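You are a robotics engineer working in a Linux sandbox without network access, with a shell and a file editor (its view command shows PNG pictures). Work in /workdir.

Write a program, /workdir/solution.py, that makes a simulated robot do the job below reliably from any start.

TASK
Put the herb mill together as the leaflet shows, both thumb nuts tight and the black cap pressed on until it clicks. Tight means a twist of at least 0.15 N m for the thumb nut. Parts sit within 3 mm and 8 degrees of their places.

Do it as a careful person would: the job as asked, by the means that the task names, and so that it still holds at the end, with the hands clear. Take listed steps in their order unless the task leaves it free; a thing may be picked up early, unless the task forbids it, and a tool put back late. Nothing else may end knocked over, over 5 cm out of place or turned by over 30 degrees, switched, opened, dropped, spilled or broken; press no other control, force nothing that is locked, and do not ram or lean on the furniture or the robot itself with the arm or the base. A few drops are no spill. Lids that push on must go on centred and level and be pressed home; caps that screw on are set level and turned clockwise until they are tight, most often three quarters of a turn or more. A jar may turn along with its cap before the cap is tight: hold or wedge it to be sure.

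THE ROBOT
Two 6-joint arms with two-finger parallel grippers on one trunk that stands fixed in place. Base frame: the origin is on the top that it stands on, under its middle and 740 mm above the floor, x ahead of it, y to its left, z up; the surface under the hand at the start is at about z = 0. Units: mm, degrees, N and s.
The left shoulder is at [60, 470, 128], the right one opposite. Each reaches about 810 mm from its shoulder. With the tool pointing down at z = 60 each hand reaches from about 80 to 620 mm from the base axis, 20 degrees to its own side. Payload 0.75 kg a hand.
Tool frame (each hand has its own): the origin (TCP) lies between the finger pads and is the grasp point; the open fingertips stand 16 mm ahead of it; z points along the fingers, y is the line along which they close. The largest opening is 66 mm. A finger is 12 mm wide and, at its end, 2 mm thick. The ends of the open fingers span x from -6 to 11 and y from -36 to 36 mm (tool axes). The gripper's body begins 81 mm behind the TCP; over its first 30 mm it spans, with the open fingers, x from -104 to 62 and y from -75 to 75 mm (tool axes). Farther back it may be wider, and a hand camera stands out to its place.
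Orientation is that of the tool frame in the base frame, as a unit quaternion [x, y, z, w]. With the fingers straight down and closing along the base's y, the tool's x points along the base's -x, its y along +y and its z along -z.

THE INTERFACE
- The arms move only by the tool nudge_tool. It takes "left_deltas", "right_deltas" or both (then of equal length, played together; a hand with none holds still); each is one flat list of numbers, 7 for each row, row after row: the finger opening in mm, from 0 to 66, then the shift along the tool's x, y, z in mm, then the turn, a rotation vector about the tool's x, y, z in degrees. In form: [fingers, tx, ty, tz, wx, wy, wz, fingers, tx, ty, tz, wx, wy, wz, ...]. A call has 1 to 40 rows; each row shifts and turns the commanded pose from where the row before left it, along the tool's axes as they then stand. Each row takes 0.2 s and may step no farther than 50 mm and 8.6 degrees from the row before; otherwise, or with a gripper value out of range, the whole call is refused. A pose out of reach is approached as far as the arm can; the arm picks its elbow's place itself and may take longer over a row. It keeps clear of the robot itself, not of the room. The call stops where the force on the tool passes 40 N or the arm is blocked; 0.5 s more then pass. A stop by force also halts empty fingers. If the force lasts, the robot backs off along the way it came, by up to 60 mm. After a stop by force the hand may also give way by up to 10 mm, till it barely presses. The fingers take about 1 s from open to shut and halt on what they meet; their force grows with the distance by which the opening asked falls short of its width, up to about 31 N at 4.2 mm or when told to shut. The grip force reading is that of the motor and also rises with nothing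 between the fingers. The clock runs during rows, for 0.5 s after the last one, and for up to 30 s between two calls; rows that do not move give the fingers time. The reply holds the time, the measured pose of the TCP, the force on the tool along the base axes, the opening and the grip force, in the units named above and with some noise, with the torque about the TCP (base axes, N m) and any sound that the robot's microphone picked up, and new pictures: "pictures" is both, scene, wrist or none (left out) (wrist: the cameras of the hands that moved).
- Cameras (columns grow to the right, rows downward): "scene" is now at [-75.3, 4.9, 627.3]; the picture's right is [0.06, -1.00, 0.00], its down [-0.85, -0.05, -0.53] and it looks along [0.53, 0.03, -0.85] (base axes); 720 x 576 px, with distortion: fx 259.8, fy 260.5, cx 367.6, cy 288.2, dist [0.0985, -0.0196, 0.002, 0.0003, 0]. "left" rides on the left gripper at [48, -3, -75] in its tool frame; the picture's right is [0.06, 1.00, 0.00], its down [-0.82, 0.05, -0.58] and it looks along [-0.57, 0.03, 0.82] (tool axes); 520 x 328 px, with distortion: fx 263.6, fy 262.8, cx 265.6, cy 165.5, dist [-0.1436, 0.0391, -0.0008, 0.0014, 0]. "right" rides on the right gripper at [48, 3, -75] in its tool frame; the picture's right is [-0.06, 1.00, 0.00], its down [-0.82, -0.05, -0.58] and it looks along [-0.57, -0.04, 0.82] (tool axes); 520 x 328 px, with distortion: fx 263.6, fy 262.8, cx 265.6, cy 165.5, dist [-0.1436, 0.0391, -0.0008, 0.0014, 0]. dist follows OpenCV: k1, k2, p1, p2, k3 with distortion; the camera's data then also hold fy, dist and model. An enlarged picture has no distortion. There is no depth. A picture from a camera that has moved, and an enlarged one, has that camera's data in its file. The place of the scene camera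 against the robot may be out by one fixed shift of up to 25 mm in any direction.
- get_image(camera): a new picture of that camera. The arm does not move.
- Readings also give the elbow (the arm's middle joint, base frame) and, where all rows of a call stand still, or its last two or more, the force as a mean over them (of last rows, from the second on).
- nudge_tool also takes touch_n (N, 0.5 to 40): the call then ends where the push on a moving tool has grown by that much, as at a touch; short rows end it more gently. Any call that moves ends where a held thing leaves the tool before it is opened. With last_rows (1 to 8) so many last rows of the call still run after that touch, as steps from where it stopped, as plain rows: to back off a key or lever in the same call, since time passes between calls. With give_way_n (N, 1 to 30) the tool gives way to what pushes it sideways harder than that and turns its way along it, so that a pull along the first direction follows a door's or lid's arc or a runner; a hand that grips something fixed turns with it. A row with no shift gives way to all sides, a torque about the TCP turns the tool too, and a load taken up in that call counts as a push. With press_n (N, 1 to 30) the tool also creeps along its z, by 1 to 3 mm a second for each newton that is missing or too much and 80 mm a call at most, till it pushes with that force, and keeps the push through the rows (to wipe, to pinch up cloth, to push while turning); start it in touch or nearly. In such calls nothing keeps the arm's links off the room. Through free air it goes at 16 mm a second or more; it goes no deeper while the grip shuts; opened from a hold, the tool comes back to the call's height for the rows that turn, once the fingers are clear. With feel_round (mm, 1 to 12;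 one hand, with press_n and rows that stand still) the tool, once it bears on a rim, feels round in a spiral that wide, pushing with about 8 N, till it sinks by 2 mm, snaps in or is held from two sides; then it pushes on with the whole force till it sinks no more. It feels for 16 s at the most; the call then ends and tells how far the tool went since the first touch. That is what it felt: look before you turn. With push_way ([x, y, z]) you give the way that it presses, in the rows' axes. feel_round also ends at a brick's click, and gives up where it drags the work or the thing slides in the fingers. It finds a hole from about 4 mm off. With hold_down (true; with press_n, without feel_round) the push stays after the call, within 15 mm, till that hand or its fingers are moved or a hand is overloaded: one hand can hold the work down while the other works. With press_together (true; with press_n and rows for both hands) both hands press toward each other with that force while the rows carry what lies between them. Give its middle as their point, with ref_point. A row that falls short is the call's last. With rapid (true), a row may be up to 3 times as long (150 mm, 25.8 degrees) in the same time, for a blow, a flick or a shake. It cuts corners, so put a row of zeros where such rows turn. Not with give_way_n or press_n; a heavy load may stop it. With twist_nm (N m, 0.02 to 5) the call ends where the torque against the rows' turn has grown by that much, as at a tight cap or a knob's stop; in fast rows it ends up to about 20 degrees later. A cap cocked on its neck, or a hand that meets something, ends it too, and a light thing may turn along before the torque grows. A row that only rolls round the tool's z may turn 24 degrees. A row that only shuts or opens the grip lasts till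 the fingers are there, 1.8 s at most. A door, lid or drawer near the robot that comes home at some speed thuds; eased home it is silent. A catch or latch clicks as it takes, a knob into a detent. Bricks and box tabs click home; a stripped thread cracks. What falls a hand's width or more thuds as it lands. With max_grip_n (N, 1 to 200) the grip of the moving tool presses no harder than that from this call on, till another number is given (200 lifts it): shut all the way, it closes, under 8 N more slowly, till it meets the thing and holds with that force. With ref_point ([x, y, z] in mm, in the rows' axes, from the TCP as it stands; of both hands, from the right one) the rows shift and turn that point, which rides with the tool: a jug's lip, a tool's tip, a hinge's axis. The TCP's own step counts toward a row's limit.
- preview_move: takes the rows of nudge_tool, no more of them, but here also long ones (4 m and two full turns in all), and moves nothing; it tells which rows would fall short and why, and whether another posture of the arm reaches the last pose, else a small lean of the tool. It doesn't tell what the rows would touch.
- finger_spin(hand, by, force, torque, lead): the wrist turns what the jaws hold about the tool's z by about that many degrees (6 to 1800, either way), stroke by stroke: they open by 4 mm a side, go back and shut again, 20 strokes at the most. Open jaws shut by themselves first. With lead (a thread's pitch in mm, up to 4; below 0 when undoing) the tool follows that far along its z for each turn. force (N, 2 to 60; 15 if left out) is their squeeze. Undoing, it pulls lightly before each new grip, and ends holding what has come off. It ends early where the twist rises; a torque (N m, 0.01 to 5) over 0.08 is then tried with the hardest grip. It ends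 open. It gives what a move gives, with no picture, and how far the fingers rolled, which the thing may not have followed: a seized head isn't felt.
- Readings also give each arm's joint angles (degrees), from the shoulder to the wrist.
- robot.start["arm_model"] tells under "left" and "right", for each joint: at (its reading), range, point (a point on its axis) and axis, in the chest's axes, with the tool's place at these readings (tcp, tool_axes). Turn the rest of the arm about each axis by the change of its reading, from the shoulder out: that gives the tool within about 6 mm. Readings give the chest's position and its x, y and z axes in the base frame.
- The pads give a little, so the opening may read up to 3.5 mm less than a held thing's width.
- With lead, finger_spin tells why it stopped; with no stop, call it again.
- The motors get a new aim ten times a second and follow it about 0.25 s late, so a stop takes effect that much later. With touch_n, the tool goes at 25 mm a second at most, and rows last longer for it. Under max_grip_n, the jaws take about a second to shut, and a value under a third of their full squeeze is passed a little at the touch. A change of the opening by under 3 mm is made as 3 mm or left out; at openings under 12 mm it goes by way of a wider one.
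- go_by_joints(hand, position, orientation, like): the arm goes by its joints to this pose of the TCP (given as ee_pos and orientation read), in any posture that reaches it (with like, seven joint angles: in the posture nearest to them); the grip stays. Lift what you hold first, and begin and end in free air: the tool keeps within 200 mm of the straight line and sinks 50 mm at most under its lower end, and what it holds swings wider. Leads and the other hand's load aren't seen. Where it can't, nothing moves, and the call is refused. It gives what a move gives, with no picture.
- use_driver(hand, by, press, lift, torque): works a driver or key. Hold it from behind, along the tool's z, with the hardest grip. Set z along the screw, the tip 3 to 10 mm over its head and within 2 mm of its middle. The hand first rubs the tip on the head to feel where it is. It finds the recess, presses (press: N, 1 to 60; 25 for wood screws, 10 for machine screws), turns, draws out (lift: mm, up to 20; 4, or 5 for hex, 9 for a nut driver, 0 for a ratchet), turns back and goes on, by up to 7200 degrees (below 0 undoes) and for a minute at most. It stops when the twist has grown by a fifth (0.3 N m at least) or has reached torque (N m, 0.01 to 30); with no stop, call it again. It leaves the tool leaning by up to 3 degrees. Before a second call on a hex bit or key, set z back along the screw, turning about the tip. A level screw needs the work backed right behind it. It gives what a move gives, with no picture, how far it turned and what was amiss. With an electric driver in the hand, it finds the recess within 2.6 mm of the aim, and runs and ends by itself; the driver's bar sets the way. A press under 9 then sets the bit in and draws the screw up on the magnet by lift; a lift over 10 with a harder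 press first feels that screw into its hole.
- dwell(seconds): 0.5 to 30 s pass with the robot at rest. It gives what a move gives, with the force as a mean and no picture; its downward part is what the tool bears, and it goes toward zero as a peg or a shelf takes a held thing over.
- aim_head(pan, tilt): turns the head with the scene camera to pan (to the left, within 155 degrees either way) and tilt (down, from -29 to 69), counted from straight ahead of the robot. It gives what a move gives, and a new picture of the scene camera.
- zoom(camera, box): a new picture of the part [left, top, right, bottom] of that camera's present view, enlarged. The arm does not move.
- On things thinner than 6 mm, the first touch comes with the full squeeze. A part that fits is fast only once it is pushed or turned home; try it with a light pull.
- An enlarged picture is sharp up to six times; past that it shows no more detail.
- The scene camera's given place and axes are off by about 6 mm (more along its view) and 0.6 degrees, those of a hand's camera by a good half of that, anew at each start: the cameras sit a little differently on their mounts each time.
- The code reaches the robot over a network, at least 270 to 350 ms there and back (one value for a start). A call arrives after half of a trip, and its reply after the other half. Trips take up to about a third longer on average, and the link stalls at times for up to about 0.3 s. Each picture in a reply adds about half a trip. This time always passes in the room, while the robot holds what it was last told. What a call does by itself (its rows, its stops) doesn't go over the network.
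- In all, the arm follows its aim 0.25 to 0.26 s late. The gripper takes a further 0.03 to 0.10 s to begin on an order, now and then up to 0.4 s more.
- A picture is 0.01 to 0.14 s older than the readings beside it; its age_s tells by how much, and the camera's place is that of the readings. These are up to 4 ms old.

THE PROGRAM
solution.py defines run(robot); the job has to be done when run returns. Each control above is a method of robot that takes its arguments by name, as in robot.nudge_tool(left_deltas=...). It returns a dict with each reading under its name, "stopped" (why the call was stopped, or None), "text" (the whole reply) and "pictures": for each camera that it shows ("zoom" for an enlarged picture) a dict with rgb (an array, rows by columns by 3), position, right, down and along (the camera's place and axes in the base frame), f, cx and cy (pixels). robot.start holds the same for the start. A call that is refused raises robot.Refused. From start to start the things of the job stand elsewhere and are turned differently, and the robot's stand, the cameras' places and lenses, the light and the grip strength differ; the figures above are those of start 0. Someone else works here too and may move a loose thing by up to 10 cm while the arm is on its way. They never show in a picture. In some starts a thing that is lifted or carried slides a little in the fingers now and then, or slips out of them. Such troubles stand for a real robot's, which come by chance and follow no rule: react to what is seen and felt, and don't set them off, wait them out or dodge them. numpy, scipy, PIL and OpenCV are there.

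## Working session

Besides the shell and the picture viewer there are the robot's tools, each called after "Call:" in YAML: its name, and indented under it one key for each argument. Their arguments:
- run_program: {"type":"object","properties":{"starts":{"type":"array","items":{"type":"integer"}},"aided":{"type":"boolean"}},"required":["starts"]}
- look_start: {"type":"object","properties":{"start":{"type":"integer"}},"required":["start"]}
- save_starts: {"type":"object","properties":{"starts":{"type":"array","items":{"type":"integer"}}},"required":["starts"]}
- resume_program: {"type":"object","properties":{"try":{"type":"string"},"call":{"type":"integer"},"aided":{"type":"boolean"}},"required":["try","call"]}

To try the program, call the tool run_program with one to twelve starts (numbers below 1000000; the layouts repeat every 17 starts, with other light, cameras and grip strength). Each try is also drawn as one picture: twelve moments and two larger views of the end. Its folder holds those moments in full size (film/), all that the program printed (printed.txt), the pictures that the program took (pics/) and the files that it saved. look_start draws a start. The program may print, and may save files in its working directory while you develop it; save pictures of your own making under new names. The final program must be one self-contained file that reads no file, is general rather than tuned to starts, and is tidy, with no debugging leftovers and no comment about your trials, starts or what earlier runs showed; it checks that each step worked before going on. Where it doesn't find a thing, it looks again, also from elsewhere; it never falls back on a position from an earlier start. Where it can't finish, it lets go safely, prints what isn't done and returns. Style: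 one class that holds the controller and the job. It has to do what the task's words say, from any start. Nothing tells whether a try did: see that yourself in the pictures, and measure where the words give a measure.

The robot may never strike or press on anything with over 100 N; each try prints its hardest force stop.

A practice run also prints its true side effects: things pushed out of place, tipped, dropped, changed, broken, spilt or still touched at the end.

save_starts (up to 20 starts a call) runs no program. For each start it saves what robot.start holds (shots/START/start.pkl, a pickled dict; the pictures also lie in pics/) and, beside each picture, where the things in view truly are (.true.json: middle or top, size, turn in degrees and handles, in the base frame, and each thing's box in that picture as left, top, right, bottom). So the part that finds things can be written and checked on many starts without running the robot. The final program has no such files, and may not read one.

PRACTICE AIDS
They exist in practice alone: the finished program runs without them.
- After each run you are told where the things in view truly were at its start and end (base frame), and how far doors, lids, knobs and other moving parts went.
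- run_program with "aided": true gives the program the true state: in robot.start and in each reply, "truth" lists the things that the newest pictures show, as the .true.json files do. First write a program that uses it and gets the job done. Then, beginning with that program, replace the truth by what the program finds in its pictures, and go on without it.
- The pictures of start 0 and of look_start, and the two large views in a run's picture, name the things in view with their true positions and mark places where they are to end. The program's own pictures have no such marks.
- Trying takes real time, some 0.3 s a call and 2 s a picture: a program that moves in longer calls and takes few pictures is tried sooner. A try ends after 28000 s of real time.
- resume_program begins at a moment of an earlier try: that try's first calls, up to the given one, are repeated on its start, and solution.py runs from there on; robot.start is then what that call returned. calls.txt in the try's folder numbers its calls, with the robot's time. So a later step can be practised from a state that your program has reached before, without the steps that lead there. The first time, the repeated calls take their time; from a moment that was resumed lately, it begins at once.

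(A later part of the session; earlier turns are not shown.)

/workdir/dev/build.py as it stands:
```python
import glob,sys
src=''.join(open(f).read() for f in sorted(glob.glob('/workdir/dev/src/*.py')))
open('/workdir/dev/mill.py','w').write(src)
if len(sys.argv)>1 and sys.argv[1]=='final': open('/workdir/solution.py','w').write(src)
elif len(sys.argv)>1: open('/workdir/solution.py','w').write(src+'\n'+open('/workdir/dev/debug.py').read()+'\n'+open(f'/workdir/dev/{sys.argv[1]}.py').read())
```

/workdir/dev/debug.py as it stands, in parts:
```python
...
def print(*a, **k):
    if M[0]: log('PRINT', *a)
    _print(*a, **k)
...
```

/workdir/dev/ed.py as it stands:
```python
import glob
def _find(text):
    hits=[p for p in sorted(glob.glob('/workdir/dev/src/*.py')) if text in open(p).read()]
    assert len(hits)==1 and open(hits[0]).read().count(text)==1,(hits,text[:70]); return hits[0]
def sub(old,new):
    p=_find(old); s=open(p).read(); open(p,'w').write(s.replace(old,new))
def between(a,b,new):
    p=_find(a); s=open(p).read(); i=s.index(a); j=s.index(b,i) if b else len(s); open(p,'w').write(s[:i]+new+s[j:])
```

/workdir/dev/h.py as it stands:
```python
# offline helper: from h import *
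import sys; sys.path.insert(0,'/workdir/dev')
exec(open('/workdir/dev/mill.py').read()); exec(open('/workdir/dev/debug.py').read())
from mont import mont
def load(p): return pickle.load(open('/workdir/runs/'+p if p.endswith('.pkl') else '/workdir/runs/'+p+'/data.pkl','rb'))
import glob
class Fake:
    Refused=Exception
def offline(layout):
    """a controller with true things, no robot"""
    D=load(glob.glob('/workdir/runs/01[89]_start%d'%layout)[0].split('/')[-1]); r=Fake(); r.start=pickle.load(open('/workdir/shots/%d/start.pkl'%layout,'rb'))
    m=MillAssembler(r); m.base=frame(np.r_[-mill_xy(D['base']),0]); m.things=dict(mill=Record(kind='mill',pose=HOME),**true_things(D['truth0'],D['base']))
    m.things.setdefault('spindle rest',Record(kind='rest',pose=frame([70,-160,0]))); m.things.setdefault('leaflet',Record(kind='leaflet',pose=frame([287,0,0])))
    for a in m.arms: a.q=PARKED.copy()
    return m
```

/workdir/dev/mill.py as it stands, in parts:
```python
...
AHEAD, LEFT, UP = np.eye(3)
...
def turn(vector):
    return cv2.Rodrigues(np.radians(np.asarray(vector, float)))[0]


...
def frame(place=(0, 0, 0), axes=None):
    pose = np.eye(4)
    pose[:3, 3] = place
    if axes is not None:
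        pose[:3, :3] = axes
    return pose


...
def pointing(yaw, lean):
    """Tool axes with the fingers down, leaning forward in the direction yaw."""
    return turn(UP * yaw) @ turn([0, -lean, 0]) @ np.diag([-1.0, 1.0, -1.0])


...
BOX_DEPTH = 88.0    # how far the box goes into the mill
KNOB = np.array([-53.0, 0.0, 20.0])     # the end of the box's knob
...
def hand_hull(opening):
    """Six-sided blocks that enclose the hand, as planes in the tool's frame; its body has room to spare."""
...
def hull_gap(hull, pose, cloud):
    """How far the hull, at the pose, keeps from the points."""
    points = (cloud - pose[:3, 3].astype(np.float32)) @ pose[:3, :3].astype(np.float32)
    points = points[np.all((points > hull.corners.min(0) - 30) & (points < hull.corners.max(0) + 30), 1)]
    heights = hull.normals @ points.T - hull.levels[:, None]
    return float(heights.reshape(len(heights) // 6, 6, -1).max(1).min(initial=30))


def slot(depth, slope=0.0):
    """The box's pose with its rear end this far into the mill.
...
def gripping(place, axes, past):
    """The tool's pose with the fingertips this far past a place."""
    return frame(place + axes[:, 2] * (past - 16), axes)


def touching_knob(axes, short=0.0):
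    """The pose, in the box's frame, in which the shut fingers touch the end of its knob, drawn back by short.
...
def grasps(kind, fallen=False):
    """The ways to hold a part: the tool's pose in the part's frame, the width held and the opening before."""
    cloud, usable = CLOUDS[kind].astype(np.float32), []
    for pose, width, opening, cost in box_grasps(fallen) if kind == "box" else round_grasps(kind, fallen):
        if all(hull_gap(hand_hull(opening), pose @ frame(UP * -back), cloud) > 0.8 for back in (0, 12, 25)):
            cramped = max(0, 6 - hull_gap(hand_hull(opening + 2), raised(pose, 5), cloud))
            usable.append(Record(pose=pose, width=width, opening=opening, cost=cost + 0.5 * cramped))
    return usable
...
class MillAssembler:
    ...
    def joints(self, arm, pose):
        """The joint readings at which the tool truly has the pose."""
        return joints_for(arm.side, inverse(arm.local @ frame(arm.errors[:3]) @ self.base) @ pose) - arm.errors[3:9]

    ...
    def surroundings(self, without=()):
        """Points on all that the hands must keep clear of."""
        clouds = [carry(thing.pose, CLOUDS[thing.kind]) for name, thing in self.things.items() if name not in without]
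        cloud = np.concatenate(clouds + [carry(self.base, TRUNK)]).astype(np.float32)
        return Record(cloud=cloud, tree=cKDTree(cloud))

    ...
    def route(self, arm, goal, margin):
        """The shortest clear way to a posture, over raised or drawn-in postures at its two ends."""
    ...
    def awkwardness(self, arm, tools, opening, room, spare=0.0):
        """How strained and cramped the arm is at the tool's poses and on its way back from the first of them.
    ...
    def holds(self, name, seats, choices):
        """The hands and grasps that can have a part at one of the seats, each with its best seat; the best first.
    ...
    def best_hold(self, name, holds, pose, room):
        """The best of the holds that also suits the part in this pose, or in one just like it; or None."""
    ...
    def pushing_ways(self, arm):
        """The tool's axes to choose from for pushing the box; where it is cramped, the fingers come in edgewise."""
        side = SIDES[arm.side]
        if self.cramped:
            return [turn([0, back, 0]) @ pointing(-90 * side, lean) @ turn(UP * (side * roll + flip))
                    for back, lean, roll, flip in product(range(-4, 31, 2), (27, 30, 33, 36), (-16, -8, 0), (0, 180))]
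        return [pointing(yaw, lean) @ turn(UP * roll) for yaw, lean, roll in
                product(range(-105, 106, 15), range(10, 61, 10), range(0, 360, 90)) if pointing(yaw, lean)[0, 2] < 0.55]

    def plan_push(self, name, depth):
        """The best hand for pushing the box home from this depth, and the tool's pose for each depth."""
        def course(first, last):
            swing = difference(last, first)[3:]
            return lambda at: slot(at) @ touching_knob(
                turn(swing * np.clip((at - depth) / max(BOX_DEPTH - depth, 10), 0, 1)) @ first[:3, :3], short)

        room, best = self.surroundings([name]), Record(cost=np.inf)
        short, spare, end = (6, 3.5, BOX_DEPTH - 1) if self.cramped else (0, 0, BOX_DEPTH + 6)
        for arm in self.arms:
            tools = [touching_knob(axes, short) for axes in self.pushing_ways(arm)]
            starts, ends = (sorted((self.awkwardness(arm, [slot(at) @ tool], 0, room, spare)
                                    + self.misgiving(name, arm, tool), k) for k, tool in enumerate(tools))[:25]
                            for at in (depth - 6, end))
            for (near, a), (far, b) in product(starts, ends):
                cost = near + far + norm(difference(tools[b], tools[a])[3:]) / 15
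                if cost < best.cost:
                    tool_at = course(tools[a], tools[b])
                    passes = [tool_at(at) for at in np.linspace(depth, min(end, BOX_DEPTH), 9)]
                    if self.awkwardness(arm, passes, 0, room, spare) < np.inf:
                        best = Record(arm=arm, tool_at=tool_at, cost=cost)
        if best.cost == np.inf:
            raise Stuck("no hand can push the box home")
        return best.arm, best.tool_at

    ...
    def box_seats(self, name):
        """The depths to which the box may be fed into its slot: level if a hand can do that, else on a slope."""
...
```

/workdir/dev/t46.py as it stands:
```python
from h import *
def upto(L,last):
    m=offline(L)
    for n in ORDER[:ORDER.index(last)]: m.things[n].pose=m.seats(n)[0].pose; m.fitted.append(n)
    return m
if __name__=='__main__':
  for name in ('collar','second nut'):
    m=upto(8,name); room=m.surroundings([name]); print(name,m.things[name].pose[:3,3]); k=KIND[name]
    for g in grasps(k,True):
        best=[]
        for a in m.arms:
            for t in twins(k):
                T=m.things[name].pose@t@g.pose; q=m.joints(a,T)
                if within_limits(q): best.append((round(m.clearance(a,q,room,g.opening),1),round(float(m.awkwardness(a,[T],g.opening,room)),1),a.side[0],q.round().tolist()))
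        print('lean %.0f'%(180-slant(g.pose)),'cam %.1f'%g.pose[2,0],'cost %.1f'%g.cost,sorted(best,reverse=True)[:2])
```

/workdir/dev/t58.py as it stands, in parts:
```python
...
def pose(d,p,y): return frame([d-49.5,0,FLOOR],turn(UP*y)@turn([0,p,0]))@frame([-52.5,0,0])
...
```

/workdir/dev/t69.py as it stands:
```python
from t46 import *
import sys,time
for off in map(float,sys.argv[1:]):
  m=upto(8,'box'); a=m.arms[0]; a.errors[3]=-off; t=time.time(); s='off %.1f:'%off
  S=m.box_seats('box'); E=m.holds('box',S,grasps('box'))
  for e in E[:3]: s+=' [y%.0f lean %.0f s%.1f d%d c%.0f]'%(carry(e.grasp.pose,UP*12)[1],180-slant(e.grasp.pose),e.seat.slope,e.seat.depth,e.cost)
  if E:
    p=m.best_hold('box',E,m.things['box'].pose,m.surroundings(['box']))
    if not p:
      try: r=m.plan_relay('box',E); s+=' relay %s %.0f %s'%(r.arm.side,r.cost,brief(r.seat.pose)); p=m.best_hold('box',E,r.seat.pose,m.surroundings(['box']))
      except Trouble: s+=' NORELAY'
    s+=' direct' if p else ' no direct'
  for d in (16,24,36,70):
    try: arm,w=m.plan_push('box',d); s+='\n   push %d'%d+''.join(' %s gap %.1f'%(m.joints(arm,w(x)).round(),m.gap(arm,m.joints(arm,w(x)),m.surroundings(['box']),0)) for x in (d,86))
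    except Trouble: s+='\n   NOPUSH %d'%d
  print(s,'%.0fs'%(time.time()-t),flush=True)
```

```bash
cd /workdir/dev; cat > e.py <<'E'
from ed import *
sub("np.clip((at - depth) / max(BOX_DEPTH - depth, 10), 0, 1)","np.clip((at - depth + 6) / (BOX_DEPTH - depth + 6), 0, 1)")
E
python3 e.py; python3 build.py; cat > t70.py <<'E'
from t46 import *
m=upto(8,'box'); a=m.arms[0]; m.cramped=True; room=m.surroundings(['box'])
names=['f1','f2','base','rail']*2+['cam','back','wrist']
def parts(hull,pose,cloud):
    p=(cloud-pose[:3,3].astype(np.float32))@pose[:3,:3].astype(np.float32)
    h=(hull.normals@p.T-hull.levels[:,None]).reshape(11,6,-1).max(1); g=h.min(1); at=cloud[h.argmin(1)]
    return [(names[i],round(float(g[i]),1),at[i].round().tolist()) for i in np.argsort(g)[:2]]
for lim in (75.9,74.9,73.9):
 print('LIM',lim)
 for d in (87,75,60,45,30):
  R=[]
  for back, lean, roll in product(range(-4, 33, 1), (21,24,27,30, 33, 36,39,42), (-32,-24,-16,-8, 0, 8,16)):
    ax=turn([0, back, 0]) @ pointing(-90, lean) @ turn(UP * roll); T=slot(d)@gripping(KNOB+[-5,0,0],ax,-3)
    if not lim-1.2<m.joints(a,T)[0]<lim+.4: continue
    T=slot(d)@touching_knob(ax,6); q=m.joints(a,T)
    if q[0]<lim: R.append((hull_gap(hand_hull(0),T,room.cloud),(back,lean,roll),q,T))
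  for g,k,q,T in sorted(R,key=lambda r:-r[0])[:2]: print(' ',d,k,q.round(1),parts(hand_hull(0),T,room.cloud))
E
time python3 t70.py
```

```text
LIM 75.9
  87 (2, 30, -16) [ 75.3   2.9 131.2  28.2  19.3 -22.6] [('rail', 0.1, [0.0, 72.0, 96.0]), ('f1', 0.2, [-54.0, 9.0, 67.0])]
  87 (1, 30, -16) [ 75.8   2.9 131.2  25.6  18.6 -20.4] [('f1', -0.0, [-54.0, 9.0, 67.0]), ('rail', 0.8, [0.0, 72.0, 96.0])]
  75 (3, 42, -32) [ 75.6   1.5 140.6 103.6  12.1 -80.8] [('back', 3.1, [-6.0, 6.0, 167.0]), ('base', 4.2, [-54.0, 55.0, 67.0])]
  75 (4, 42, -32) [ 75.    1.7 140.5 101.5  13.2 -78.5] [('back', 2.3, [-6.0, 6.0, 167.0]), ('base', 3.4, [-54.0, 55.0, 67.0])]
  60 (8, 42, -24) [ 75.8   1.8 140.8 100.1  15.6 -81.9] [('back', 2.7, [-8.0, 5.0, 161.0]), ('rail', 5.2, [-6.0, 68.0, 82.0])]
  60 (9, 42, -24) [ 75.2   2.  140.6  98.9  16.7 -80.6] [('back', 2.0, [-5.0, 8.0, 161.0]), ('rail', 4.1, [-6.0, 68.0, 79.0])]
  45 (15, 27, -16) [ 75.8   4.5 129.2  43.1  29.3 -29.6] [('rail', 6.3, [-11.0, 56.0, 96.0]), ('wrist', 7.3, [-30.0, 22.0, 126.0])]
  45 (15, 30, -8) [ 75.4   3.8 131.6  50.4  26.4 -44.9] [('rail', 5.8, [-11.0, 58.0, 96.0]), ('wrist', 10.4, [-29.0, 18.0, 127.0])]
  30 (21, 21, -16) [ 75.6   7.5 124.3  41.1  38.9 -25. ] [('wrist', 4.9, [-34.0, 14.0, 126.0]), ('rail', 5.4, [-42.0, 76.0, 67.0])]
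  30 (20, 24, -8) [ 75.8   6.2 126.9  44.5  35.1 -36.5] [('rail', 3.9, [-16.0, 32.0, 112.0]), ('wrist', 9.1, [-36.0, 9.0, 126.0])]
LIM 74.9
  87 (3, 30, -16) [ 74.7   3.  131.   30.7  20.1 -25.1] [('rail', -0.8, [2.0, 71.0, 96.0]), ('f1', -0.5, [-54.0, 9.0, 67.0])]
  87 (2, 33, -8) [ 74.6   2.4 133.4  39.   15.9 -41.8] [('rail', -1.1, [0.0, 72.0, 96.0]), ('f1', 0.6, [-54.0, 72.0, 67.0])]
  75 (5, 42, -32) [ 74.4   1.8 140.4  99.7  14.3 -76.6] [('back', 1.4, [-1.0, 9.0, 164.0]), ('base', 2.6, [-54.0, 55.0, 67.0])]
  75 (4, 42, -24) [ 74.8   1.7 140.4 101.1  13.3 -86.3] [('rail', -1.0, [-4.0, 71.0, 91.0]), ('back', 0.9, [-4.0, 8.0, 170.0])]
  60 (10, 42, -24) [ 74.8   2.1 140.6  98.1  17.6 -79.5] [('back', 0.9, [-5.0, 8.0, 159.0]), ('rail', 4.7, [-6.0, 68.0, 76.0])]
  60 (11, 42, -24) [ 74.2   2.3 140.4  97.2  18.7 -78.4] [('back', 0.6, [-5.0, 8.0, 159.0]), ('rail', 3.7, [-6.0, 68.0, 76.0])]
  45 (16, 30, -8) [ 74.8   4.  131.5  51.9  27.4 -46.3] [('rail', 4.1, [-11.0, 58.0, 96.0]), ('wrist', 8.6, [-30.0, 22.0, 126.0])]
  45 (17, 24, -16) [ 74.9   5.9 126.4  40.4  34.2 -26.8] [('wrist', 3.8, [-30.0, 22.0, 126.0]), ('rail', 4.4, [-11.0, 56.0, 96.0])]
  30 (23, 21, -16) [ 74.6   8.1 124.2  43.6  40.4 -27.2] [('rail', 2.7, [-42.0, 76.0, 67.0]), ('wrist', 2.9, [-33.0, 17.0, 126.0])]
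  30 (21, 36, 16) [ 74.7   3.9 136.5  76.6  26.5 -91.7] [('rail', 2.6, [-26.0, 26.0, 112.0]), ('wrist', 20.9, [-42.0, 76.0, 67.0])]
LIM 73.9
  87 (5, 27, -16) [ 73.9   4.1 128.2  28.   25.3 -22. ] [('rail', -2.5, [-16.0, 32.0, 119.0]), ('f1', -1.6, [-54.0, 9.0, 67.0])]
  87 (6, 27, -16) [ 73.3   4.3 128.   30.   26.1 -23.9] [('rail', -2.9, [-11.0, 34.0, 117.0]), ('f1', -2.4, [-54.0, 9.0, 67.0])]
  75 (7, 42, -32) [ 73.4   2.1 140.1  97.2  16.3 -73.5] [('back', 0.3, [-4.0, 8.0, 164.0]), ('base', 1.7, [-54.0, 55.0, 67.0])]
  75 (6, 42, -24) [ 73.8   2.  140.2  98.2  15.3 -82.9] [('rail', -1.4, [-4.0, 71.0, 89.0]), ('back', -0.9, [-4.0, 8.0, 167.0])]
  60 (12, 42, -24) [ 73.6   2.5 140.3  96.4  19.8 -77.4] [('back', -0.7, [-3.0, 8.0, 156.0]), ('rail', 4.0, [-6.0, 68.0, 76.0])]
  60 (12, 42, -32) [ 73.6   2.5 140.3  96.4  19.8 -69.4] [('back', -1.6, [3.0, 16.0, 149.0]), ('rail', 4.1, [-12.0, 76.0, 67.0])]
  45 (17, 42, 16) [  73.4    3.3  140.4   96.5   23.7 -114.7] [('rail', 2.7, [-30.0, 72.0, 67.0]), ('base', 11.6, [-54.0, 76.0, 67.0])]
  45 (18, 42, 16) [  72.8    3.5  140.3   96.1   24.8 -114. ] [('rail', 1.8, [-30.0, 72.0, 67.0]), ('base', 10.8, [-54.0, 76.0, 67.0])]
  30 (25, 21, -8) [ 73.3   8.8 123.9  45.9  42.  -37.5] [('rail', 0.3, [-19.0, 27.0, 107.0]), ('wrist', 0.5, [-35.0, 11.0, 126.0])]
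  30 (23, 27, 0) [ 73.9   6.2 129.1  54.   34.7 -53.5] [('rail', 0.3, [-34.0, 68.0, 67.0]), ('wrist', 9.0, [-36.0, 9.0, 126.0])]
real	0m19.630s
user	0m37.073s
sys	0m0.260s
```

```bash
cd /workdir/dev; cat > e.py <<'E'
from ed import *
sub("""                    if self.awkwardness(arm, passes, 0, room, spare) < np.inf:
                        best = Record(arm=arm, tool_at=tool_at, cost=cost)
""","""                    cost = max(cost, self.awkwardness(arm, passes, 0, room, spare))
                    if cost < best.cost:
                        best = Record(arm=arm, tool_at=tool_at, cost=cost)
""")
sub("(6, 3.5, BOX_DEPTH - 1)","(6, 5.5, BOX_DEPTH - 1)")
sub("range(-4, 31, 2), (27, 30, 33, 36), (-16, -8, 0), (0, 180))]","range(-4, 31, 2), (24, 27, 30, 33), (-16, -8), (0, 180))]")
E
python3 e.py; python3 build.py; sed -i "s/for d in (16,24,36,70):/for d in (24,36,70):/; s/+''.join(' %s gap %.1f'%(m.joints(arm,w(x)).round(),m.gap(arm,m.joints(arm,w(x)),m.surroundings(\['box'\]),0)) for x in (d,86))/+' %s %s '%tuple(m.joints(arm,w(x)).round() for x in (d,86))+str([round(m.gap(arm,m.joints(arm,w(x)),m.surroundings(['box']),0),1) for x in np.linspace(d-6,87,8)])/" t69.py; export OMP_NUM_THREADS=1 OPENBLAS_NUM_THREADS=1; (timeout 550 python3 t69.py 0 -2 3 > a.txt 2>&1 &  timeout 550 python3 t69.py 1 2 > b.txt 2>&1; wait); cat a.txt b.txt
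```

```text
off 0.0: [y0 lean 35 s1.0 d36 c31] [y0 lean 42 s1.0 d36 c31] [y-14 lean 49 s1.1 d24 c37] relay right 35 [  90. -290.    0.] t0.0 y0.0 direct
   push 24 [ 76.   6. 128.  48.  35. -39.] [ 76.   3. 131.  24.  18. -19.] [-0.2, 2.3, 5.5, 5.5, 1.4, -1.7, -0.5, 0.5]
   push 36 [ 77.   4. 130.  46.  29. -38.] [ 76.   3. 131.  24.  18. -19.] [4.5, 6.8, 7.3, 3.4, -0.5, -1.2, 0.0, 0.5]
   push 70 [ 76.   3. 130.  30.  24. -21.] [ 76.   3. 131.  24.  19. -18.] [-0.6, -0.8, -0.8, -0.5, 0.1, 0.5, 0.8, 0.4] 29s
off -2.0: [y0 lean 35 s0.8 d36 c26] [y14 lean 21 s0.9 d36 c26] [y0 lean 28 s0.9 d24 c28] relay left 32 [270. 310.   0.] t0.0 y0.0 direct
   push 24 [ 76.   5. 128.  43.  33. -34.] [ 74.   3. 131.  24.  18. -19.] [4.3, 6.3, 6.7, 5.7, 3.2, -0.3, 0.3, 0.5]
   push 36 [ 75.   5. 128.  40.  32. -25.] [ 74.   3. 131.  24.  18. -18.] [6.8, 8.3, 8.4, 4.6, -0.1, -0.6, 0.2, 0.5]
   push 70 [ 75.   3. 132.  32.  20. -23.] [ 74.   3. 131.  24.  18. -19.] [0.9, 0.3, 0.3, 0.1, 0.5, 0.8, 0.8, 0.5] 27s
off 3.0: [y0 lean 42 s1.3 d16 c38] relay right 44 [   0. -290.    0.] t0.0 y-30.0 direct
   NOPUSH 24
   NOPUSH 36
   NOPUSH 70 40s
off 1.0: [y0 lean 42 s1.0 d36 c33] [y-14 lean 49 s1.2 d24 c39] [y-14 lean 49 s1.2 d24 c39] relay right 37 [  90. -290.    0.] t0.0 y0.0 direct
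   push 24 [ 77.   6. 128.  49.  36. -39.] [ 76.   3. 131.  29.  20. -24.] [-0.2, 2.0, 4.8, 4.1, -0.4, -3.6, -2.6, -0.8]
   push 36 [ 77.   5. 130.  48.  31. -33.] [ 76.   3. 131.  29.  20. -24.] [2.2, 5.2, 4.8, 0.6, -2.7, -3.3, -2.1, -0.1]
   push 70 [ 76.   4. 127.  29.  28. -21.] [ 76.   3. 131.  28.  20. -23.] [-1.8, -2.2, -2.4, -2.0, -1.8, -1.5, -0.8, 0.0] 27s
off 2.0: [y0 lean 42 s1.2 d36 c36] [y-14 lean 49 s1.2 d24 c41] [y-14 lean 49 s1.2 d24 c41] relay right 40 [  90. -290.    0.] t0.0 y0.0 direct
   push 24 [ 77.   7. 128.  51.  37. -41.] [ 77.   2. 133.  40.  17. -34.] [-2.2, -0.2, 2.5, 2.3, -2.7, -5.5, -4.2, -1.3]
   push 36 [ 77.   6. 127.  45.  35. -30.] [ 76.   4. 128.  27.  25. -21.] [2.0, 4.2, 2.8, -0.3, -4.4, -4.4, -3.0, -2.3]
   push 70 [ 77.   3. 132.  42.  22. -33.] [ 77.   2. 133.  39.  17. -34.] [-4.2, -4.0, -4.3, -3.8, -3.8, -3.1, -2.2, -1.3] 25s
```

```bash
cd /workdir/dev; python3 build.py x9; cat > t71.py <<'E'
from t46 import *
for L in (6,0):
  m=upto(L,'box'); S=m.box_seats('box'); E=m.holds('box',S,grasps('box')); p=m.best_hold('box',E,m.things['box'].pose,m.surroundings(['box']))
  print(L,m.cramped,p.seat.depth,p.cost); a,w=m.plan_push('box',p.seat.depth); print([m.joints(a,w(x)).round() for x in (p.seat.depth,88)])
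  print([(x.round(),y.round()) for x,y in m.route(a,m.joints(a,w(p.seat.depth-6)@frame(UP*-45)),28)])
E
python3 t71.py
```

```text
6 False 16 18.36194050863097
[array([  72.,    8.,  120.,   15.,   35., -136.]), array([  74.,   11.,  123.,  -37.,   24., -119.])]
[(array([ 20., -20.,  70.,   0., 100.,   0.]), array([  71.,   -1.,  117.,   15.,   49., -133.])), (array([  71.,   -1.,  117.,   15.,   49., -133.]), array([  71.,    2.,  120.,   17.,   43., -135.]))]
0 False 36 9.054523624076051
[array([ 68.,  23.,  96.,   4.,  52., -41.]), array([ 72.,  22., 105., -36.,  35., -22.])]
[(array([ 20., -20.,  70.,   0., 100.,   0.]), array([ 67.,  16.,  86.,   7.,  71., -40.])), (array([ 67.,  16.,  86.,   7.,  71., -40.]), array([ 67.,  19.,  93.,   7.,  60., -41.]))]
```

Call:
run_program:
  starts: [93,110,127,144,98,99,100,101,102,103,104,105]

```text
start 93: the program ran to its end; ended at 1971 s after 940 calls; force stops 4, the hardest at 48 N; side effects: none; picture: runs/064_start93/film.png
truly, at the start (base frame, mm): mill box middle [151.0, -98.0, 19.0], turned 86.0 degrees; burr spindle middle [98.0, -176.0, 58.0], turned -109.0 degrees; burr ring middle [339.0, -245.0, 10.0], turned 162.0 degrees; mill hopper middle [270.0, 404.0, 24.0], turned 25.0 degrees; hopper lid middle [90.0, 247.0, 8.0], turned 2.0 degrees; setting collar middle [55.0, 129.0, 5.0], turned -100.0 degrees; crank handle middle [257.0, -186.0, 17.0], turned 56.0 degrees; thumb nut middle [267.0, -281.0, 7.0], turned -22.0 degrees; thumb nut middle [2.0, -137.0, 7.0], turned 74.0 degrees; spindle cap middle [257.0, -385.0, 8.0], turned -115.0 degrees; leaflet middle [428.0, 77.0, 133.0], turned -93.0 degrees; spindle rest middle [270.0, -80.0, 11.0], turned -90.0 degrees
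truly, at the end (base frame, mm): mill box middle [138.0, 272.0, 19.0], turned 150.0 degrees; burr ring middle [200.0, 80.0, 78.0], turned 156.0 degrees; mill hopper middle [200.0, 81.0, 100.0], turned 90.0 degrees; hopper lid middle [201.0, 81.0, 132.0], turned 76.0 degrees; setting collar middle [200.0, 80.0, 144.0], turned -70.0 degrees; crank handle middle [206.0, 50.0, 165.0], turned -80.0 degrees; thumb nut middle [200.0, 140.0, 89.0], turned -159.0 degrees; thumb nut middle [200.0, 20.0, 89.0], turned 89.0 degrees; spindle cap middle [200.0, 81.0, 169.0], turned 179.0 degrees
Attempt 1 to fit the ring failed: the ring is not where it was.
Attempt 1 to fit the box failed: the left arm was stopped: stopped in row 2 (left hand): the force on the tool passed its limit at 48 N (the readings are from after the stop); the commanded pose is now the measured one.
Attempt 2 to fit the box failed: the left arm was stopped: stopped in row 2 (left hand): the force on the tool passed its limit at 41 N (the readings are from after the stop); the commanded pose is now the measured one.
Attempt 3 to fit the box failed: the left arm was stopped: stopped in row 2 (left hand): the force on the tool passed its limit at 48 N (the readings are from after the stop); the commanded pose is now the measured one.
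Giving up: it was not possible to fit the box. Parts not fitted: box.

start 110: the program ran to its end; ended at 1896 s after 730 calls; force stops 0; side effects: none; picture: runs/064_start110/film.png
truly, at the start (base frame, mm): mill box middle [151.0, -98.0, 19.0], turned 86.0 degrees; burr spindle middle [98.0, -176.0, 58.0], turned -109.0 degrees; burr ring middle [339.0, -245.0, 10.0], turned 162.0 degrees; mill hopper middle [270.0, 404.0, 24.0], turned 25.0 degrees; hopper lid middle [90.0, 247.0, 8.0], turned 2.0 degrees; setting collar middle [55.0, 129.0, 5.0], turned -100.0 degrees; crank handle middle [257.0, -186.0, 17.0], turned 56.0 degrees; thumb nut middle [267.0, -281.0, 7.0], turned -22.0 degrees; thumb nut middle [2.0, -137.0, 7.0], turned 74.0 degrees; spindle cap middle [257.0, -385.0, 8.0], turned -115.0 degrees; leaflet middle [428.0, 77.0, 133.0], turned -93.0 degrees; spindle rest middle [270.0, -80.0, 11.0], turned -90.0 degrees
truly, at the end (base frame, mm): mill box middle [151.0, -98.0, 19.0], turned 86.0 degrees; burr spindle middle [200.0, 80.0, 111.0], turned -171.0 degrees; burr ring middle [200.0, 80.0, 78.0], turned 147.0 degrees; mill hopper middle [200.0, 81.0, 100.0], turned 90.0 degrees; hopper lid middle [90.0, 247.0, 8.0], turned 2.0 degrees; setting collar middle [55.0, 129.0, 5.0], turned -100.0 degrees; crank handle middle [257.0, -186.0, 17.0], turned 56.0 degrees; thumb nut middle [200.0, 20.0, 89.0], turned 20.0 degrees; thumb nut middle [401.0, 688.0, 3.0], turned -10.0 degrees; spindle cap middle [257.0, -385.0, 8.0], turned -115.0 degrees
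Attempt 1 to fit the second nut failed: the second nut slipped out of the fingers.
Attempt 2 to fit the second nut failed: the second nut is nowhere to be seen.
Attempt 3 to fit the second nut failed: no clear way for the right arm.
Attempt 4 to fit the second nut failed: the second nut is not where it was.
Attempt 5 to fit the second nut failed: the second nut is nowhere to be seen.
Attempt 6 to fit the second nut failed: the second nut is nowhere to be seen.
Giving up: it was not possible to fit the second nut. Parts not fitted: second nut, lid, collar, crank, cap, box.

start 127: the program ran to its end; ended at 2005 s after 987 calls; force stops 4, the hardest at 47 N; side effects: none; picture: runs/064_start127/film.png
truly, at the start (base frame, mm): mill box middle [151.0, -98.0, 19.0], turned 86.0 degrees; burr spindle middle [98.0, -176.0, 58.0], turned -109.0 degrees; burr ring middle [339.0, -245.0, 10.0], turned 162.0 degrees; mill hopper middle [270.0, 404.0, 24.0], turned 25.0 degrees; hopper lid middle [90.0, 247.0, 8.0], turned 2.0 degrees; setting collar middle [55.0, 129.0, 5.0], turned -100.0 degrees; crank handle middle [257.0, -186.0, 17.0], turned 56.0 degrees; thumb nut middle [267.0, -281.0, 7.0], turned -22.0 degrees; thumb nut middle [2.0, -137.0, 7.0], turned 74.0 degrees; spindle cap middle [257.0, -385.0, 8.0], turned -115.0 degrees; leaflet middle [428.0, 77.0, 133.0], turned -93.0 degrees; spindle rest middle [270.0, -80.0, 11.0], turned -90.0 degrees
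truly, at the end (base frame, mm): mill box middle [141.0, 274.0, 19.0], turned 150.0 degrees; burr ring middle [200.0, 80.0, 78.0], turned 150.0 degrees; mill hopper middle [199.0, 80.0, 100.0], turned 90.0 degrees; hopper lid middle [200.0, 79.0, 132.0], turned 70.0 degrees; setting collar middle [200.0, 79.0, 144.0], turned -80.0 degrees; crank handle middle [202.0, 49.0, 165.0], turned -85.0 degrees; thumb nut middle [200.0, 20.0, 89.0], turned -34.0 degrees; thumb nut middle [200.0, 140.0, 89.0], turned -10.0 degrees; spindle cap middle [200.0, 79.0, 169.0], turned 172.0 degrees
Attempt 1 to fit the first nut failed: the first nut slipped out of the fingers.
Attempt 2 to fit the first nut failed: the first nut slipped out of the fingers.
Attempt 1 to fit the box failed: the left arm was stopped: stopped in row 2 (left hand): the force on the tool passed its limit at 40 N (the readings are from after the stop); the commanded pose is now the measured one.
Attempt 2 to fit the box failed: the left arm was stopped: stopped in row 2 (left hand): the force on the tool passed its limit at 47 N (the readings are from after the stop); the commanded pose is now the measured one.
Attempt 3 to fit the box failed: the left arm was stopped: stopped in row 2 (left hand): the force on the tool passed its limit at 46 N (the readings are from after the stop); the commanded pose is now the measured one.
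Giving up: it was not possible to fit the box. Parts not fitted: box.

start 144: the program ran to its end; ended at 594 s after 245 calls; force stops 0; side effects: none; picture: runs/064_start144/film.png
truly, at the start (base frame, mm): mill box middle [151.0, -98.0, 19.0], turned 86.0 degrees; burr spindle middle [98.0, -176.0, 58.0], turned -109.0 degrees; burr ring middle [339.0, -245.0, 10.0], turned 162.0 degrees; mill hopper middle [270.0, 404.0, 24.0], turned 25.0 degrees; hopper lid middle [90.0, 247.0, 8.0], turned 2.0 degrees; setting collar middle [55.0, 129.0, 5.0], turned -100.0 degrees; crank handle middle [257.0, -186.0, 17.0], turned 56.0 degrees; thumb nut middle [267.0, -281.0, 7.0], turned -22.0 degrees; thumb nut middle [2.0, -137.0, 7.0], turned 74.0 degrees; spindle cap middle [257.0, -385.0, 8.0], turned -115.0 degrees; leaflet middle [428.0, 77.0, 133.0], turned -93.0 degrees; spindle rest middle [270.0, -80.0, 11.0], turned -90.0 degrees
truly, at the end (base frame, mm): mill box middle [151.0, -98.0, 19.0], turned 86.0 degrees; burr spindle middle [200.0, 80.0, 111.0], turned -172.0 degrees; burr ring middle [200.0, 80.0, 78.0], turned 148.0 degrees; mill hopper middle [200.0, 79.0, 100.0], turned 89.0 degrees; hopper lid middle [90.0, 247.0, 8.0], turned 2.0 degrees; setting collar middle [55.0, 129.0, 5.0], turned -100.0 degrees; crank handle middle [257.0, -186.0, 17.0], turned 56.0 degrees; thumb nut middle [132.0, 9.0, 7.0], turned 92.0 degrees; thumb nut middle [2.0, -137.0, 7.0], turned 74.0 degrees; spindle cap middle [257.0, -385.0, 8.0], turned -115.0 degrees
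Attempt 1 to fit the first nut failed: the first nut does not sit right on its stud.
Attempt 2 to fit the first nut failed: no hand can bring the first nut to its place.
Attempt 3 to fit the first nut failed: no hand can bring the first nut to its place.
Attempt 4 to fit the first nut failed: no hand can bring the first nut to its place.
Giving up: it was not possible to fit the first nut. Parts not fitted: first nut, second nut, lid, collar, crank, cap, box.

start 98: the program ran to its end; ended at 1461 s after 647 calls; force stops 0; side effects: none; picture: runs/064_start98/film.png
truly, at the start (base frame, mm): mill box middle [142.0, 248.0, 19.0], turned 125.0 degrees; burr spindle middle [167.0, -146.0, 58.0], turned 3.0 degrees; burr ring middle [367.0, -191.0, 10.0], turned 40.0 degrees; mill hopper middle [425.0, 236.0, 24.0], turned -103.0 degrees; hopper lid middle [352.0, 399.0, 8.0], turned 116.0 degrees; setting collar middle [354.0, -306.0, 5.0], turned 106.0 degrees; crank handle middle [114.0, -199.0, 17.0], turned -73.0 degrees; thumb nut middle [564.0, -216.0, 7.0], turned 70.0 degrees; thumb nut middle [252.0, -303.0, 7.0], turned -37.0 degrees; spindle cap middle [366.0, -256.0, 8.0], turned 165.0 degrees; spindle rest middle [420.0, -80.0, 11.0], turned -90.0 degrees; leaflet middle [628.0, 156.0, 133.0], turned -95.0 degrees
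truly, at the end (base frame, mm): mill box middle [336.0, 79.0, 27.0], turned -90.0 degrees; burr ring middle [350.0, 80.0, 78.0], turned 10.0 degrees; mill hopper middle [350.0, 80.0, 100.0], turned -89.0 degrees; hopper lid middle [350.0, 79.0, 132.0], turned -168.0 degrees; setting collar middle [350.0, 79.0, 144.0], turned 58.0 degrees; crank handle middle [349.0, 48.0, 165.0], turned -91.0 degrees; thumb nut middle [350.0, 20.0, 89.0], turned 166.0 degrees; thumb nut middle [350.0, 140.0, 89.0], turned -130.0 degrees; spindle cap middle [350.0, 79.0, 169.0], turned 137.0 degrees
The herb mill is put together.

start 99: the program ran to its end; ended at 1653 s after 678 calls; force stops 0; side effects: none; picture: runs/064_start99/film.png
truly, at the start (base frame, mm): mill box middle [151.0, -43.0, 19.0], turned 178.0 degrees; burr spindle middle [240.0, 88.0, 66.0], turned -167.0 degrees; burr ring middle [167.0, 87.0, 10.0], turned -8.0 degrees; mill hopper middle [422.0, 387.0, 24.0], turned 0.0 degrees; hopper lid middle [242.0, 266.0, 8.0], turned 166.0 degrees; setting collar middle [371.0, -165.0, 5.0], turned -102.0 degrees; crank handle middle [263.0, -215.0, 17.0], turned 126.0 degrees; thumb nut middle [144.0, -195.0, 7.0], turned -74.0 degrees; thumb nut middle [389.0, -249.0, 7.0], turned -19.0 degrees; spindle cap middle [106.0, -273.0, 8.0], turned -151.0 degrees; spindle rest middle [370.0, -80.0, 11.0], turned -90.0 degrees; leaflet middle [592.0, 71.0, 133.0], turned -91.0 degrees
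truly, at the end (base frame, mm): mill box middle [286.0, 81.0, 27.0], turned -90.0 degrees; mill hopper middle [300.0, 80.0, 100.0], turned 90.0 degrees; hopper lid middle [300.0, 79.0, 132.0], turned -94.0 degrees; setting collar middle [300.0, 79.0, 144.0], turned -139.0 degrees; crank handle middle [299.0, 48.0, 165.0], turned -91.0 degrees; thumb nut middle [300.0, 20.0, 89.0], turned -67.0 degrees; thumb nut middle [300.0, 140.0, 89.0], turned 45.0 degrees; spindle cap middle [299.0, 79.0, 169.0], turned 74.0 degrees
Attempt 1 to fit the spindle failed: the fingers missed the spindle.
Attempt 1 to fit the box failed: the box is not where it was.
Attempt 2 to fit the box failed: the box is not home.
The herb mill is put together.

start 100: the program ran to its end; ended at 1524 s after 658 calls; force stops 0; side effects: none; picture: runs/064_start100/film.png
truly, at the start (base frame, mm): mill box middle [491.0, 318.0, 19.0], turned -94.0 degrees; burr spindle middle [367.0, -211.0, 58.0], turned 91.0 degrees; burr ring middle [325.0, -76.0, 10.0], turned -141.0 degrees; mill hopper middle [459.0, 424.0, 24.0], turned 19.0 degrees; hopper lid middle [243.0, 425.0, 8.0], turned -2.0 degrees; setting collar middle [326.0, -354.0, 5.0], turned 63.0 degrees; crank handle middle [290.0, -241.0, 17.0], turned 167.0 degrees; thumb nut middle [292.0, -142.0, 7.0], turned 42.0 degrees; thumb nut middle [224.0, -335.0, 7.0], turned 119.0 degrees; spindle cap middle [239.0, 111.0, 8.0], turned -24.0 degrees; spindle rest middle [420.0, -80.0, 11.0], turned -90.0 degrees; leaflet middle [609.0, 6.0, 133.0], turned -93.0 degrees
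truly, at the end (base frame, mm): mill box middle [336.0, 81.0, 27.0], turned -90.0 degrees; burr ring middle [350.0, 80.0, 78.0], turned -156.0 degrees; mill hopper middle [349.0, 81.0, 100.0], turned 90.0 degrees; hopper lid middle [350.0, 81.0, 132.0], turned 107.0 degrees; setting collar middle [350.0, 80.0, 144.0], turned -119.0 degrees; crank handle middle [349.0, 50.0, 165.0], turned -91.0 degrees; thumb nut middle [350.0, 20.0, 89.0], turned 66.0 degrees; thumb nut middle [350.0, 140.0, 89.0], turned -5.0 degrees; spindle cap middle [350.0, 81.0, 169.0], turned -24.0 degrees
Attempt 1 to fit the box failed: the box is not home.
Attempt 2 to fit the box failed: the box is not home.
The herb mill is put together.

start 101: the program ran to its end; ended at 1629 s after 727 calls; force stops 0; side effects: none; picture: runs/064_start101/film.png
truly, at the start (base frame, mm): mill box middle [454.0, 177.0, 19.0], turned -85.0 degrees; burr spindle middle [495.0, -78.0, 58.0], turned -97.0 degrees; burr ring middle [305.0, 177.0, 10.0], turned 86.0 degrees; mill hopper middle [401.0, 292.0, 24.0], turned -18.0 degrees; hopper lid middle [296.0, 464.0, 8.0], turned 100.0 degrees; setting collar middle [332.0, -240.0, 5.0], turned -134.0 degrees; crank handle middle [471.0, 47.0, 17.0], turned -82.0 degrees; thumb nut middle [484.0, -197.0, 7.0], turned 6.0 degrees; thumb nut middle [435.0, -55.0, 7.0], turned 101.0 degrees; spindle cap middle [230.0, -10.0, 8.0], turned -139.0 degrees; spindle rest middle [420.0, -130.0, 11.0], turned -90.0 degrees; leaflet middle [639.0, 30.0, 133.0], turned -90.0 degrees
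truly, at the end (base frame, mm): mill box middle [335.0, 29.0, 27.0], turned -89.0 degrees; burr ring middle [350.0, 30.0, 78.0], turned 176.0 degrees; mill hopper middle [350.0, 29.0, 100.0], turned 91.0 degrees; hopper lid middle [351.0, 29.0, 132.0], turned -121.0 degrees; setting collar middle [350.0, 29.0, 144.0], turned 165.0 degrees; crank handle middle [350.0, -2.0, 165.0], turned -91.0 degrees; thumb nut middle [350.0, -30.0, 89.0], turned 69.0 degrees; thumb nut middle [350.0, 90.0, 89.0], turned 110.0 degrees; spindle cap middle [351.0, 28.0, 169.0], turned -137.0 degrees
Attempt 1 to fit the lid failed: the lid is not where it was.
The herb mill is put together.

start 102: the program ran to its end; ended at 1394 s after 601 calls; force stops 0; side effects: none; picture: runs/064_start102/film.png
truly, at the start (base frame, mm): mill box middle [183.0, 183.0, 19.0], turned 138.0 degrees; burr spindle middle [199.0, 79.0, 58.0], turned 59.0 degrees; burr ring middle [225.0, -64.0, 10.0], turned 167.0 degrees; mill hopper middle [428.0, 297.0, 24.0], turned 131.0 degrees; hopper lid middle [269.0, 396.0, 8.0], turned 68.0 degrees; setting collar middle [192.0, -374.0, 5.0], turned 9.0 degrees; crank handle middle [208.0, -218.0, 17.0], turned 106.0 degrees; thumb nut middle [453.0, -339.0, 7.0], turned -11.0 degrees; thumb nut middle [442.0, -225.0, 7.0], turned -4.0 degrees; spindle cap middle [443.0, -42.0, 8.0], turned 48.0 degrees; spindle rest middle [420.0, -130.0, 11.0], turned -90.0 degrees; leaflet middle [627.0, 25.0, 133.0], turned -91.0 degrees
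truly, at the end (base frame, mm): mill box middle [336.0, 30.0, 27.0], turned -90.0 degrees; mill hopper middle [350.0, 30.0, 100.0], turned 89.0 degrees; hopper lid middle [350.0, 29.0, 132.0], turned 172.0 degrees; setting collar middle [350.0, 29.0, 144.0], turned -109.0 degrees; crank handle middle [349.0, -2.0, 165.0], turned -90.0 degrees; thumb nut middle [350.0, -30.0, 89.0], turned 59.0 degrees; thumb nut middle [350.0, 90.0, 89.0], turned 16.0 degrees; spindle cap middle [349.0, 29.0, 169.0], turned 37.0 degrees
The herb mill is put together.

start 103: the program ran to its end; ended at 1805 s after 764 calls; force stops 0; side effects: none; picture: runs/064_start103/film.png
truly, at the start (base frame, mm): mill box middle [135.0, 283.0, 19.0], turned -82.0 degrees; burr spindle middle [440.0, -6.0, 58.0], turned -59.0 degrees; burr ring middle [227.0, 189.0, 10.0], turned -55.0 degrees; mill hopper middle [385.0, 460.0, 24.0], turned 76.0 degrees; hopper lid middle [215.0, 396.0, 8.0], turned 151.0 degrees; setting collar middle [226.0, 59.0, 5.0], turned -54.0 degrees; crank handle middle [455.0, 146.0, 17.0], turned 160.0 degrees; thumb nut middle [244.0, -325.0, 7.0], turned 44.0 degrees; thumb nut middle [498.0, -4.0, 7.0], turned 121.0 degrees; spindle cap middle [300.0, -346.0, 8.0], turned 53.0 degrees
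truly, at the end (base frame, mm): mill box middle [336.0, 79.0, 27.0], turned -90.0 degrees; burr spindle middle [350.0, 80.0, 111.0], turned -90.0 degrees; mill hopper middle [350.0, 80.0, 100.0], turned -90.0 degrees; hopper lid middle [350.0, 80.0, 132.0], turned -89.0 degrees; setting collar middle [350.0, 80.0, 144.0], turned -55.0 degrees; crank handle middle [350.0, 48.0, 165.0], turned -90.0 degrees; thumb nut middle [350.0, 140.0, 89.0], turned 165.0 degrees; thumb nut middle [350.0, 20.0, 89.0], turned 0.0 degrees; spindle cap middle [350.0, 79.0, 169.0], turned -174.0 degrees
Attempt 1 to fit the first nut failed: the first nut slipped out of the fingers.
Attempt 2 to fit the first nut failed: the first nut slipped out of the fingers.
Attempt 1 to fit the collar failed: the collar slipped out of the fingers.
Attempt 1 to fit the crank failed: the crank is not where it was.
The herb mill is put together.

start 104: the program ran to its end; ended at 1897 s after 830 calls; force stops 0; side effects: none; picture: runs/064_start104/film.png
truly, at the start (base frame, mm): mill box middle [350.0, 251.0, 19.0], turned -70.0 degrees; burr spindle middle [343.0, 167.0, 58.0], turned -142.0 degrees; burr ring middle [359.0, -283.0, 10.0], turned -108.0 degrees; mill hopper middle [559.0, 344.0, 24.0], turned 126.0 degrees; hopper lid middle [239.0, 402.0, 8.0], turned 176.0 degrees; setting collar middle [261.0, -264.0, 5.0], turned -103.0 degrees; crank handle middle [417.0, -465.0, 17.0], turned 43.0 degrees; thumb nut middle [403.0, -392.0, 7.0], turned -158.0 degrees; thumb nut middle [184.0, -57.0, 7.0], turned 16.0 degrees; spindle cap middle [226.0, -25.0, 8.0], turned -159.0 degrees; spindle rest middle [420.0, -130.0, 11.0], turned -90.0 degrees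; leaflet middle [600.0, 7.0, 133.0], turned -80.0 degrees
truly, at the end (base frame, mm): mill box middle [335.0, 31.0, 27.0], turned -90.0 degrees; burr spindle middle [350.0, 29.0, 111.0], turned 149.0 degrees; mill hopper middle [350.0, 29.0, 100.0], turned 90.0 degrees; hopper lid middle [350.0, 29.0, 132.0], turned -88.0 degrees; setting collar middle [350.0, 29.0, 144.0], turned 171.0 degrees; crank handle middle [349.0, -2.0, 165.0], turned -90.0 degrees; thumb nut middle [350.0, -30.0, 89.0], turned -79.0 degrees; thumb nut middle [350.0, 90.0, 89.0], turned -30.0 degrees; spindle cap middle [349.0, 29.0, 169.0], turned -163.0 degrees
Attempt 1 to fit the spindle failed: the spindle does not show in the fingers.
Attempt 2 to fit the spindle failed: the spindle slipped out of the fingers.
Attempt 1 to fit the second nut failed: the second nut does not get tight.
The herb mill is put together.

start 105: the program ran to its end; ended at 1252 s after 556 calls; force stops 0; side effects: none; picture: runs/064_start105/film.png
truly, at the start (base frame, mm): mill box middle [208.0, 121.0, 19.0], turned 71.0 degrees; burr spindle middle [486.0, -112.0, 58.0], turned 164.0 degrees; burr ring middle [338.0, -116.0, 10.0], turned -105.0 degrees; mill hopper middle [463.0, 61.0, 24.0], turned 86.0 degrees; hopper lid middle [312.0, 251.0, 8.0], turned 37.0 degrees; setting collar middle [436.0, -292.0, 5.0], turned 113.0 degrees; crank handle middle [336.0, -243.0, 17.0], turned 114.0 degrees; thumb nut middle [273.0, -197.0, 7.0], turned 85.0 degrees; thumb nut middle [248.0, -64.0, 7.0], turned -82.0 degrees; spindle cap middle [224.0, -22.0, 8.0], turned 61.0 degrees; spindle rest middle [420.0, -130.0, 11.0], turned -90.0 degrees; leaflet middle [631.0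, -1.0, 133.0], turned -88.0 degrees
truly, at the end (base frame, mm): mill box middle [335.0, 30.0, 27.0], turned -91.0 degrees; burr ring middle [350.0, 30.0, 78.0], turned -165.0 degrees; mill hopper middle [350.0, 30.0, 100.0], turned 90.0 degrees; hopper lid middle [350.0, 30.0, 132.0], turned 111.0 degrees; setting collar middle [350.0, 30.0, 144.0], turned -98.0 degrees; crank handle middle [349.0, -1.0, 165.0], turned -91.0 degrees; thumb nut middle [350.0, -30.0, 89.0], turned 130.0 degrees; thumb nut middle [350.0, 90.0, 89.0], turned -94.0 degrees; spindle cap middle [350.0, 30.0, 169.0], turned 60.0 degrees
The herb mill is put together.
```

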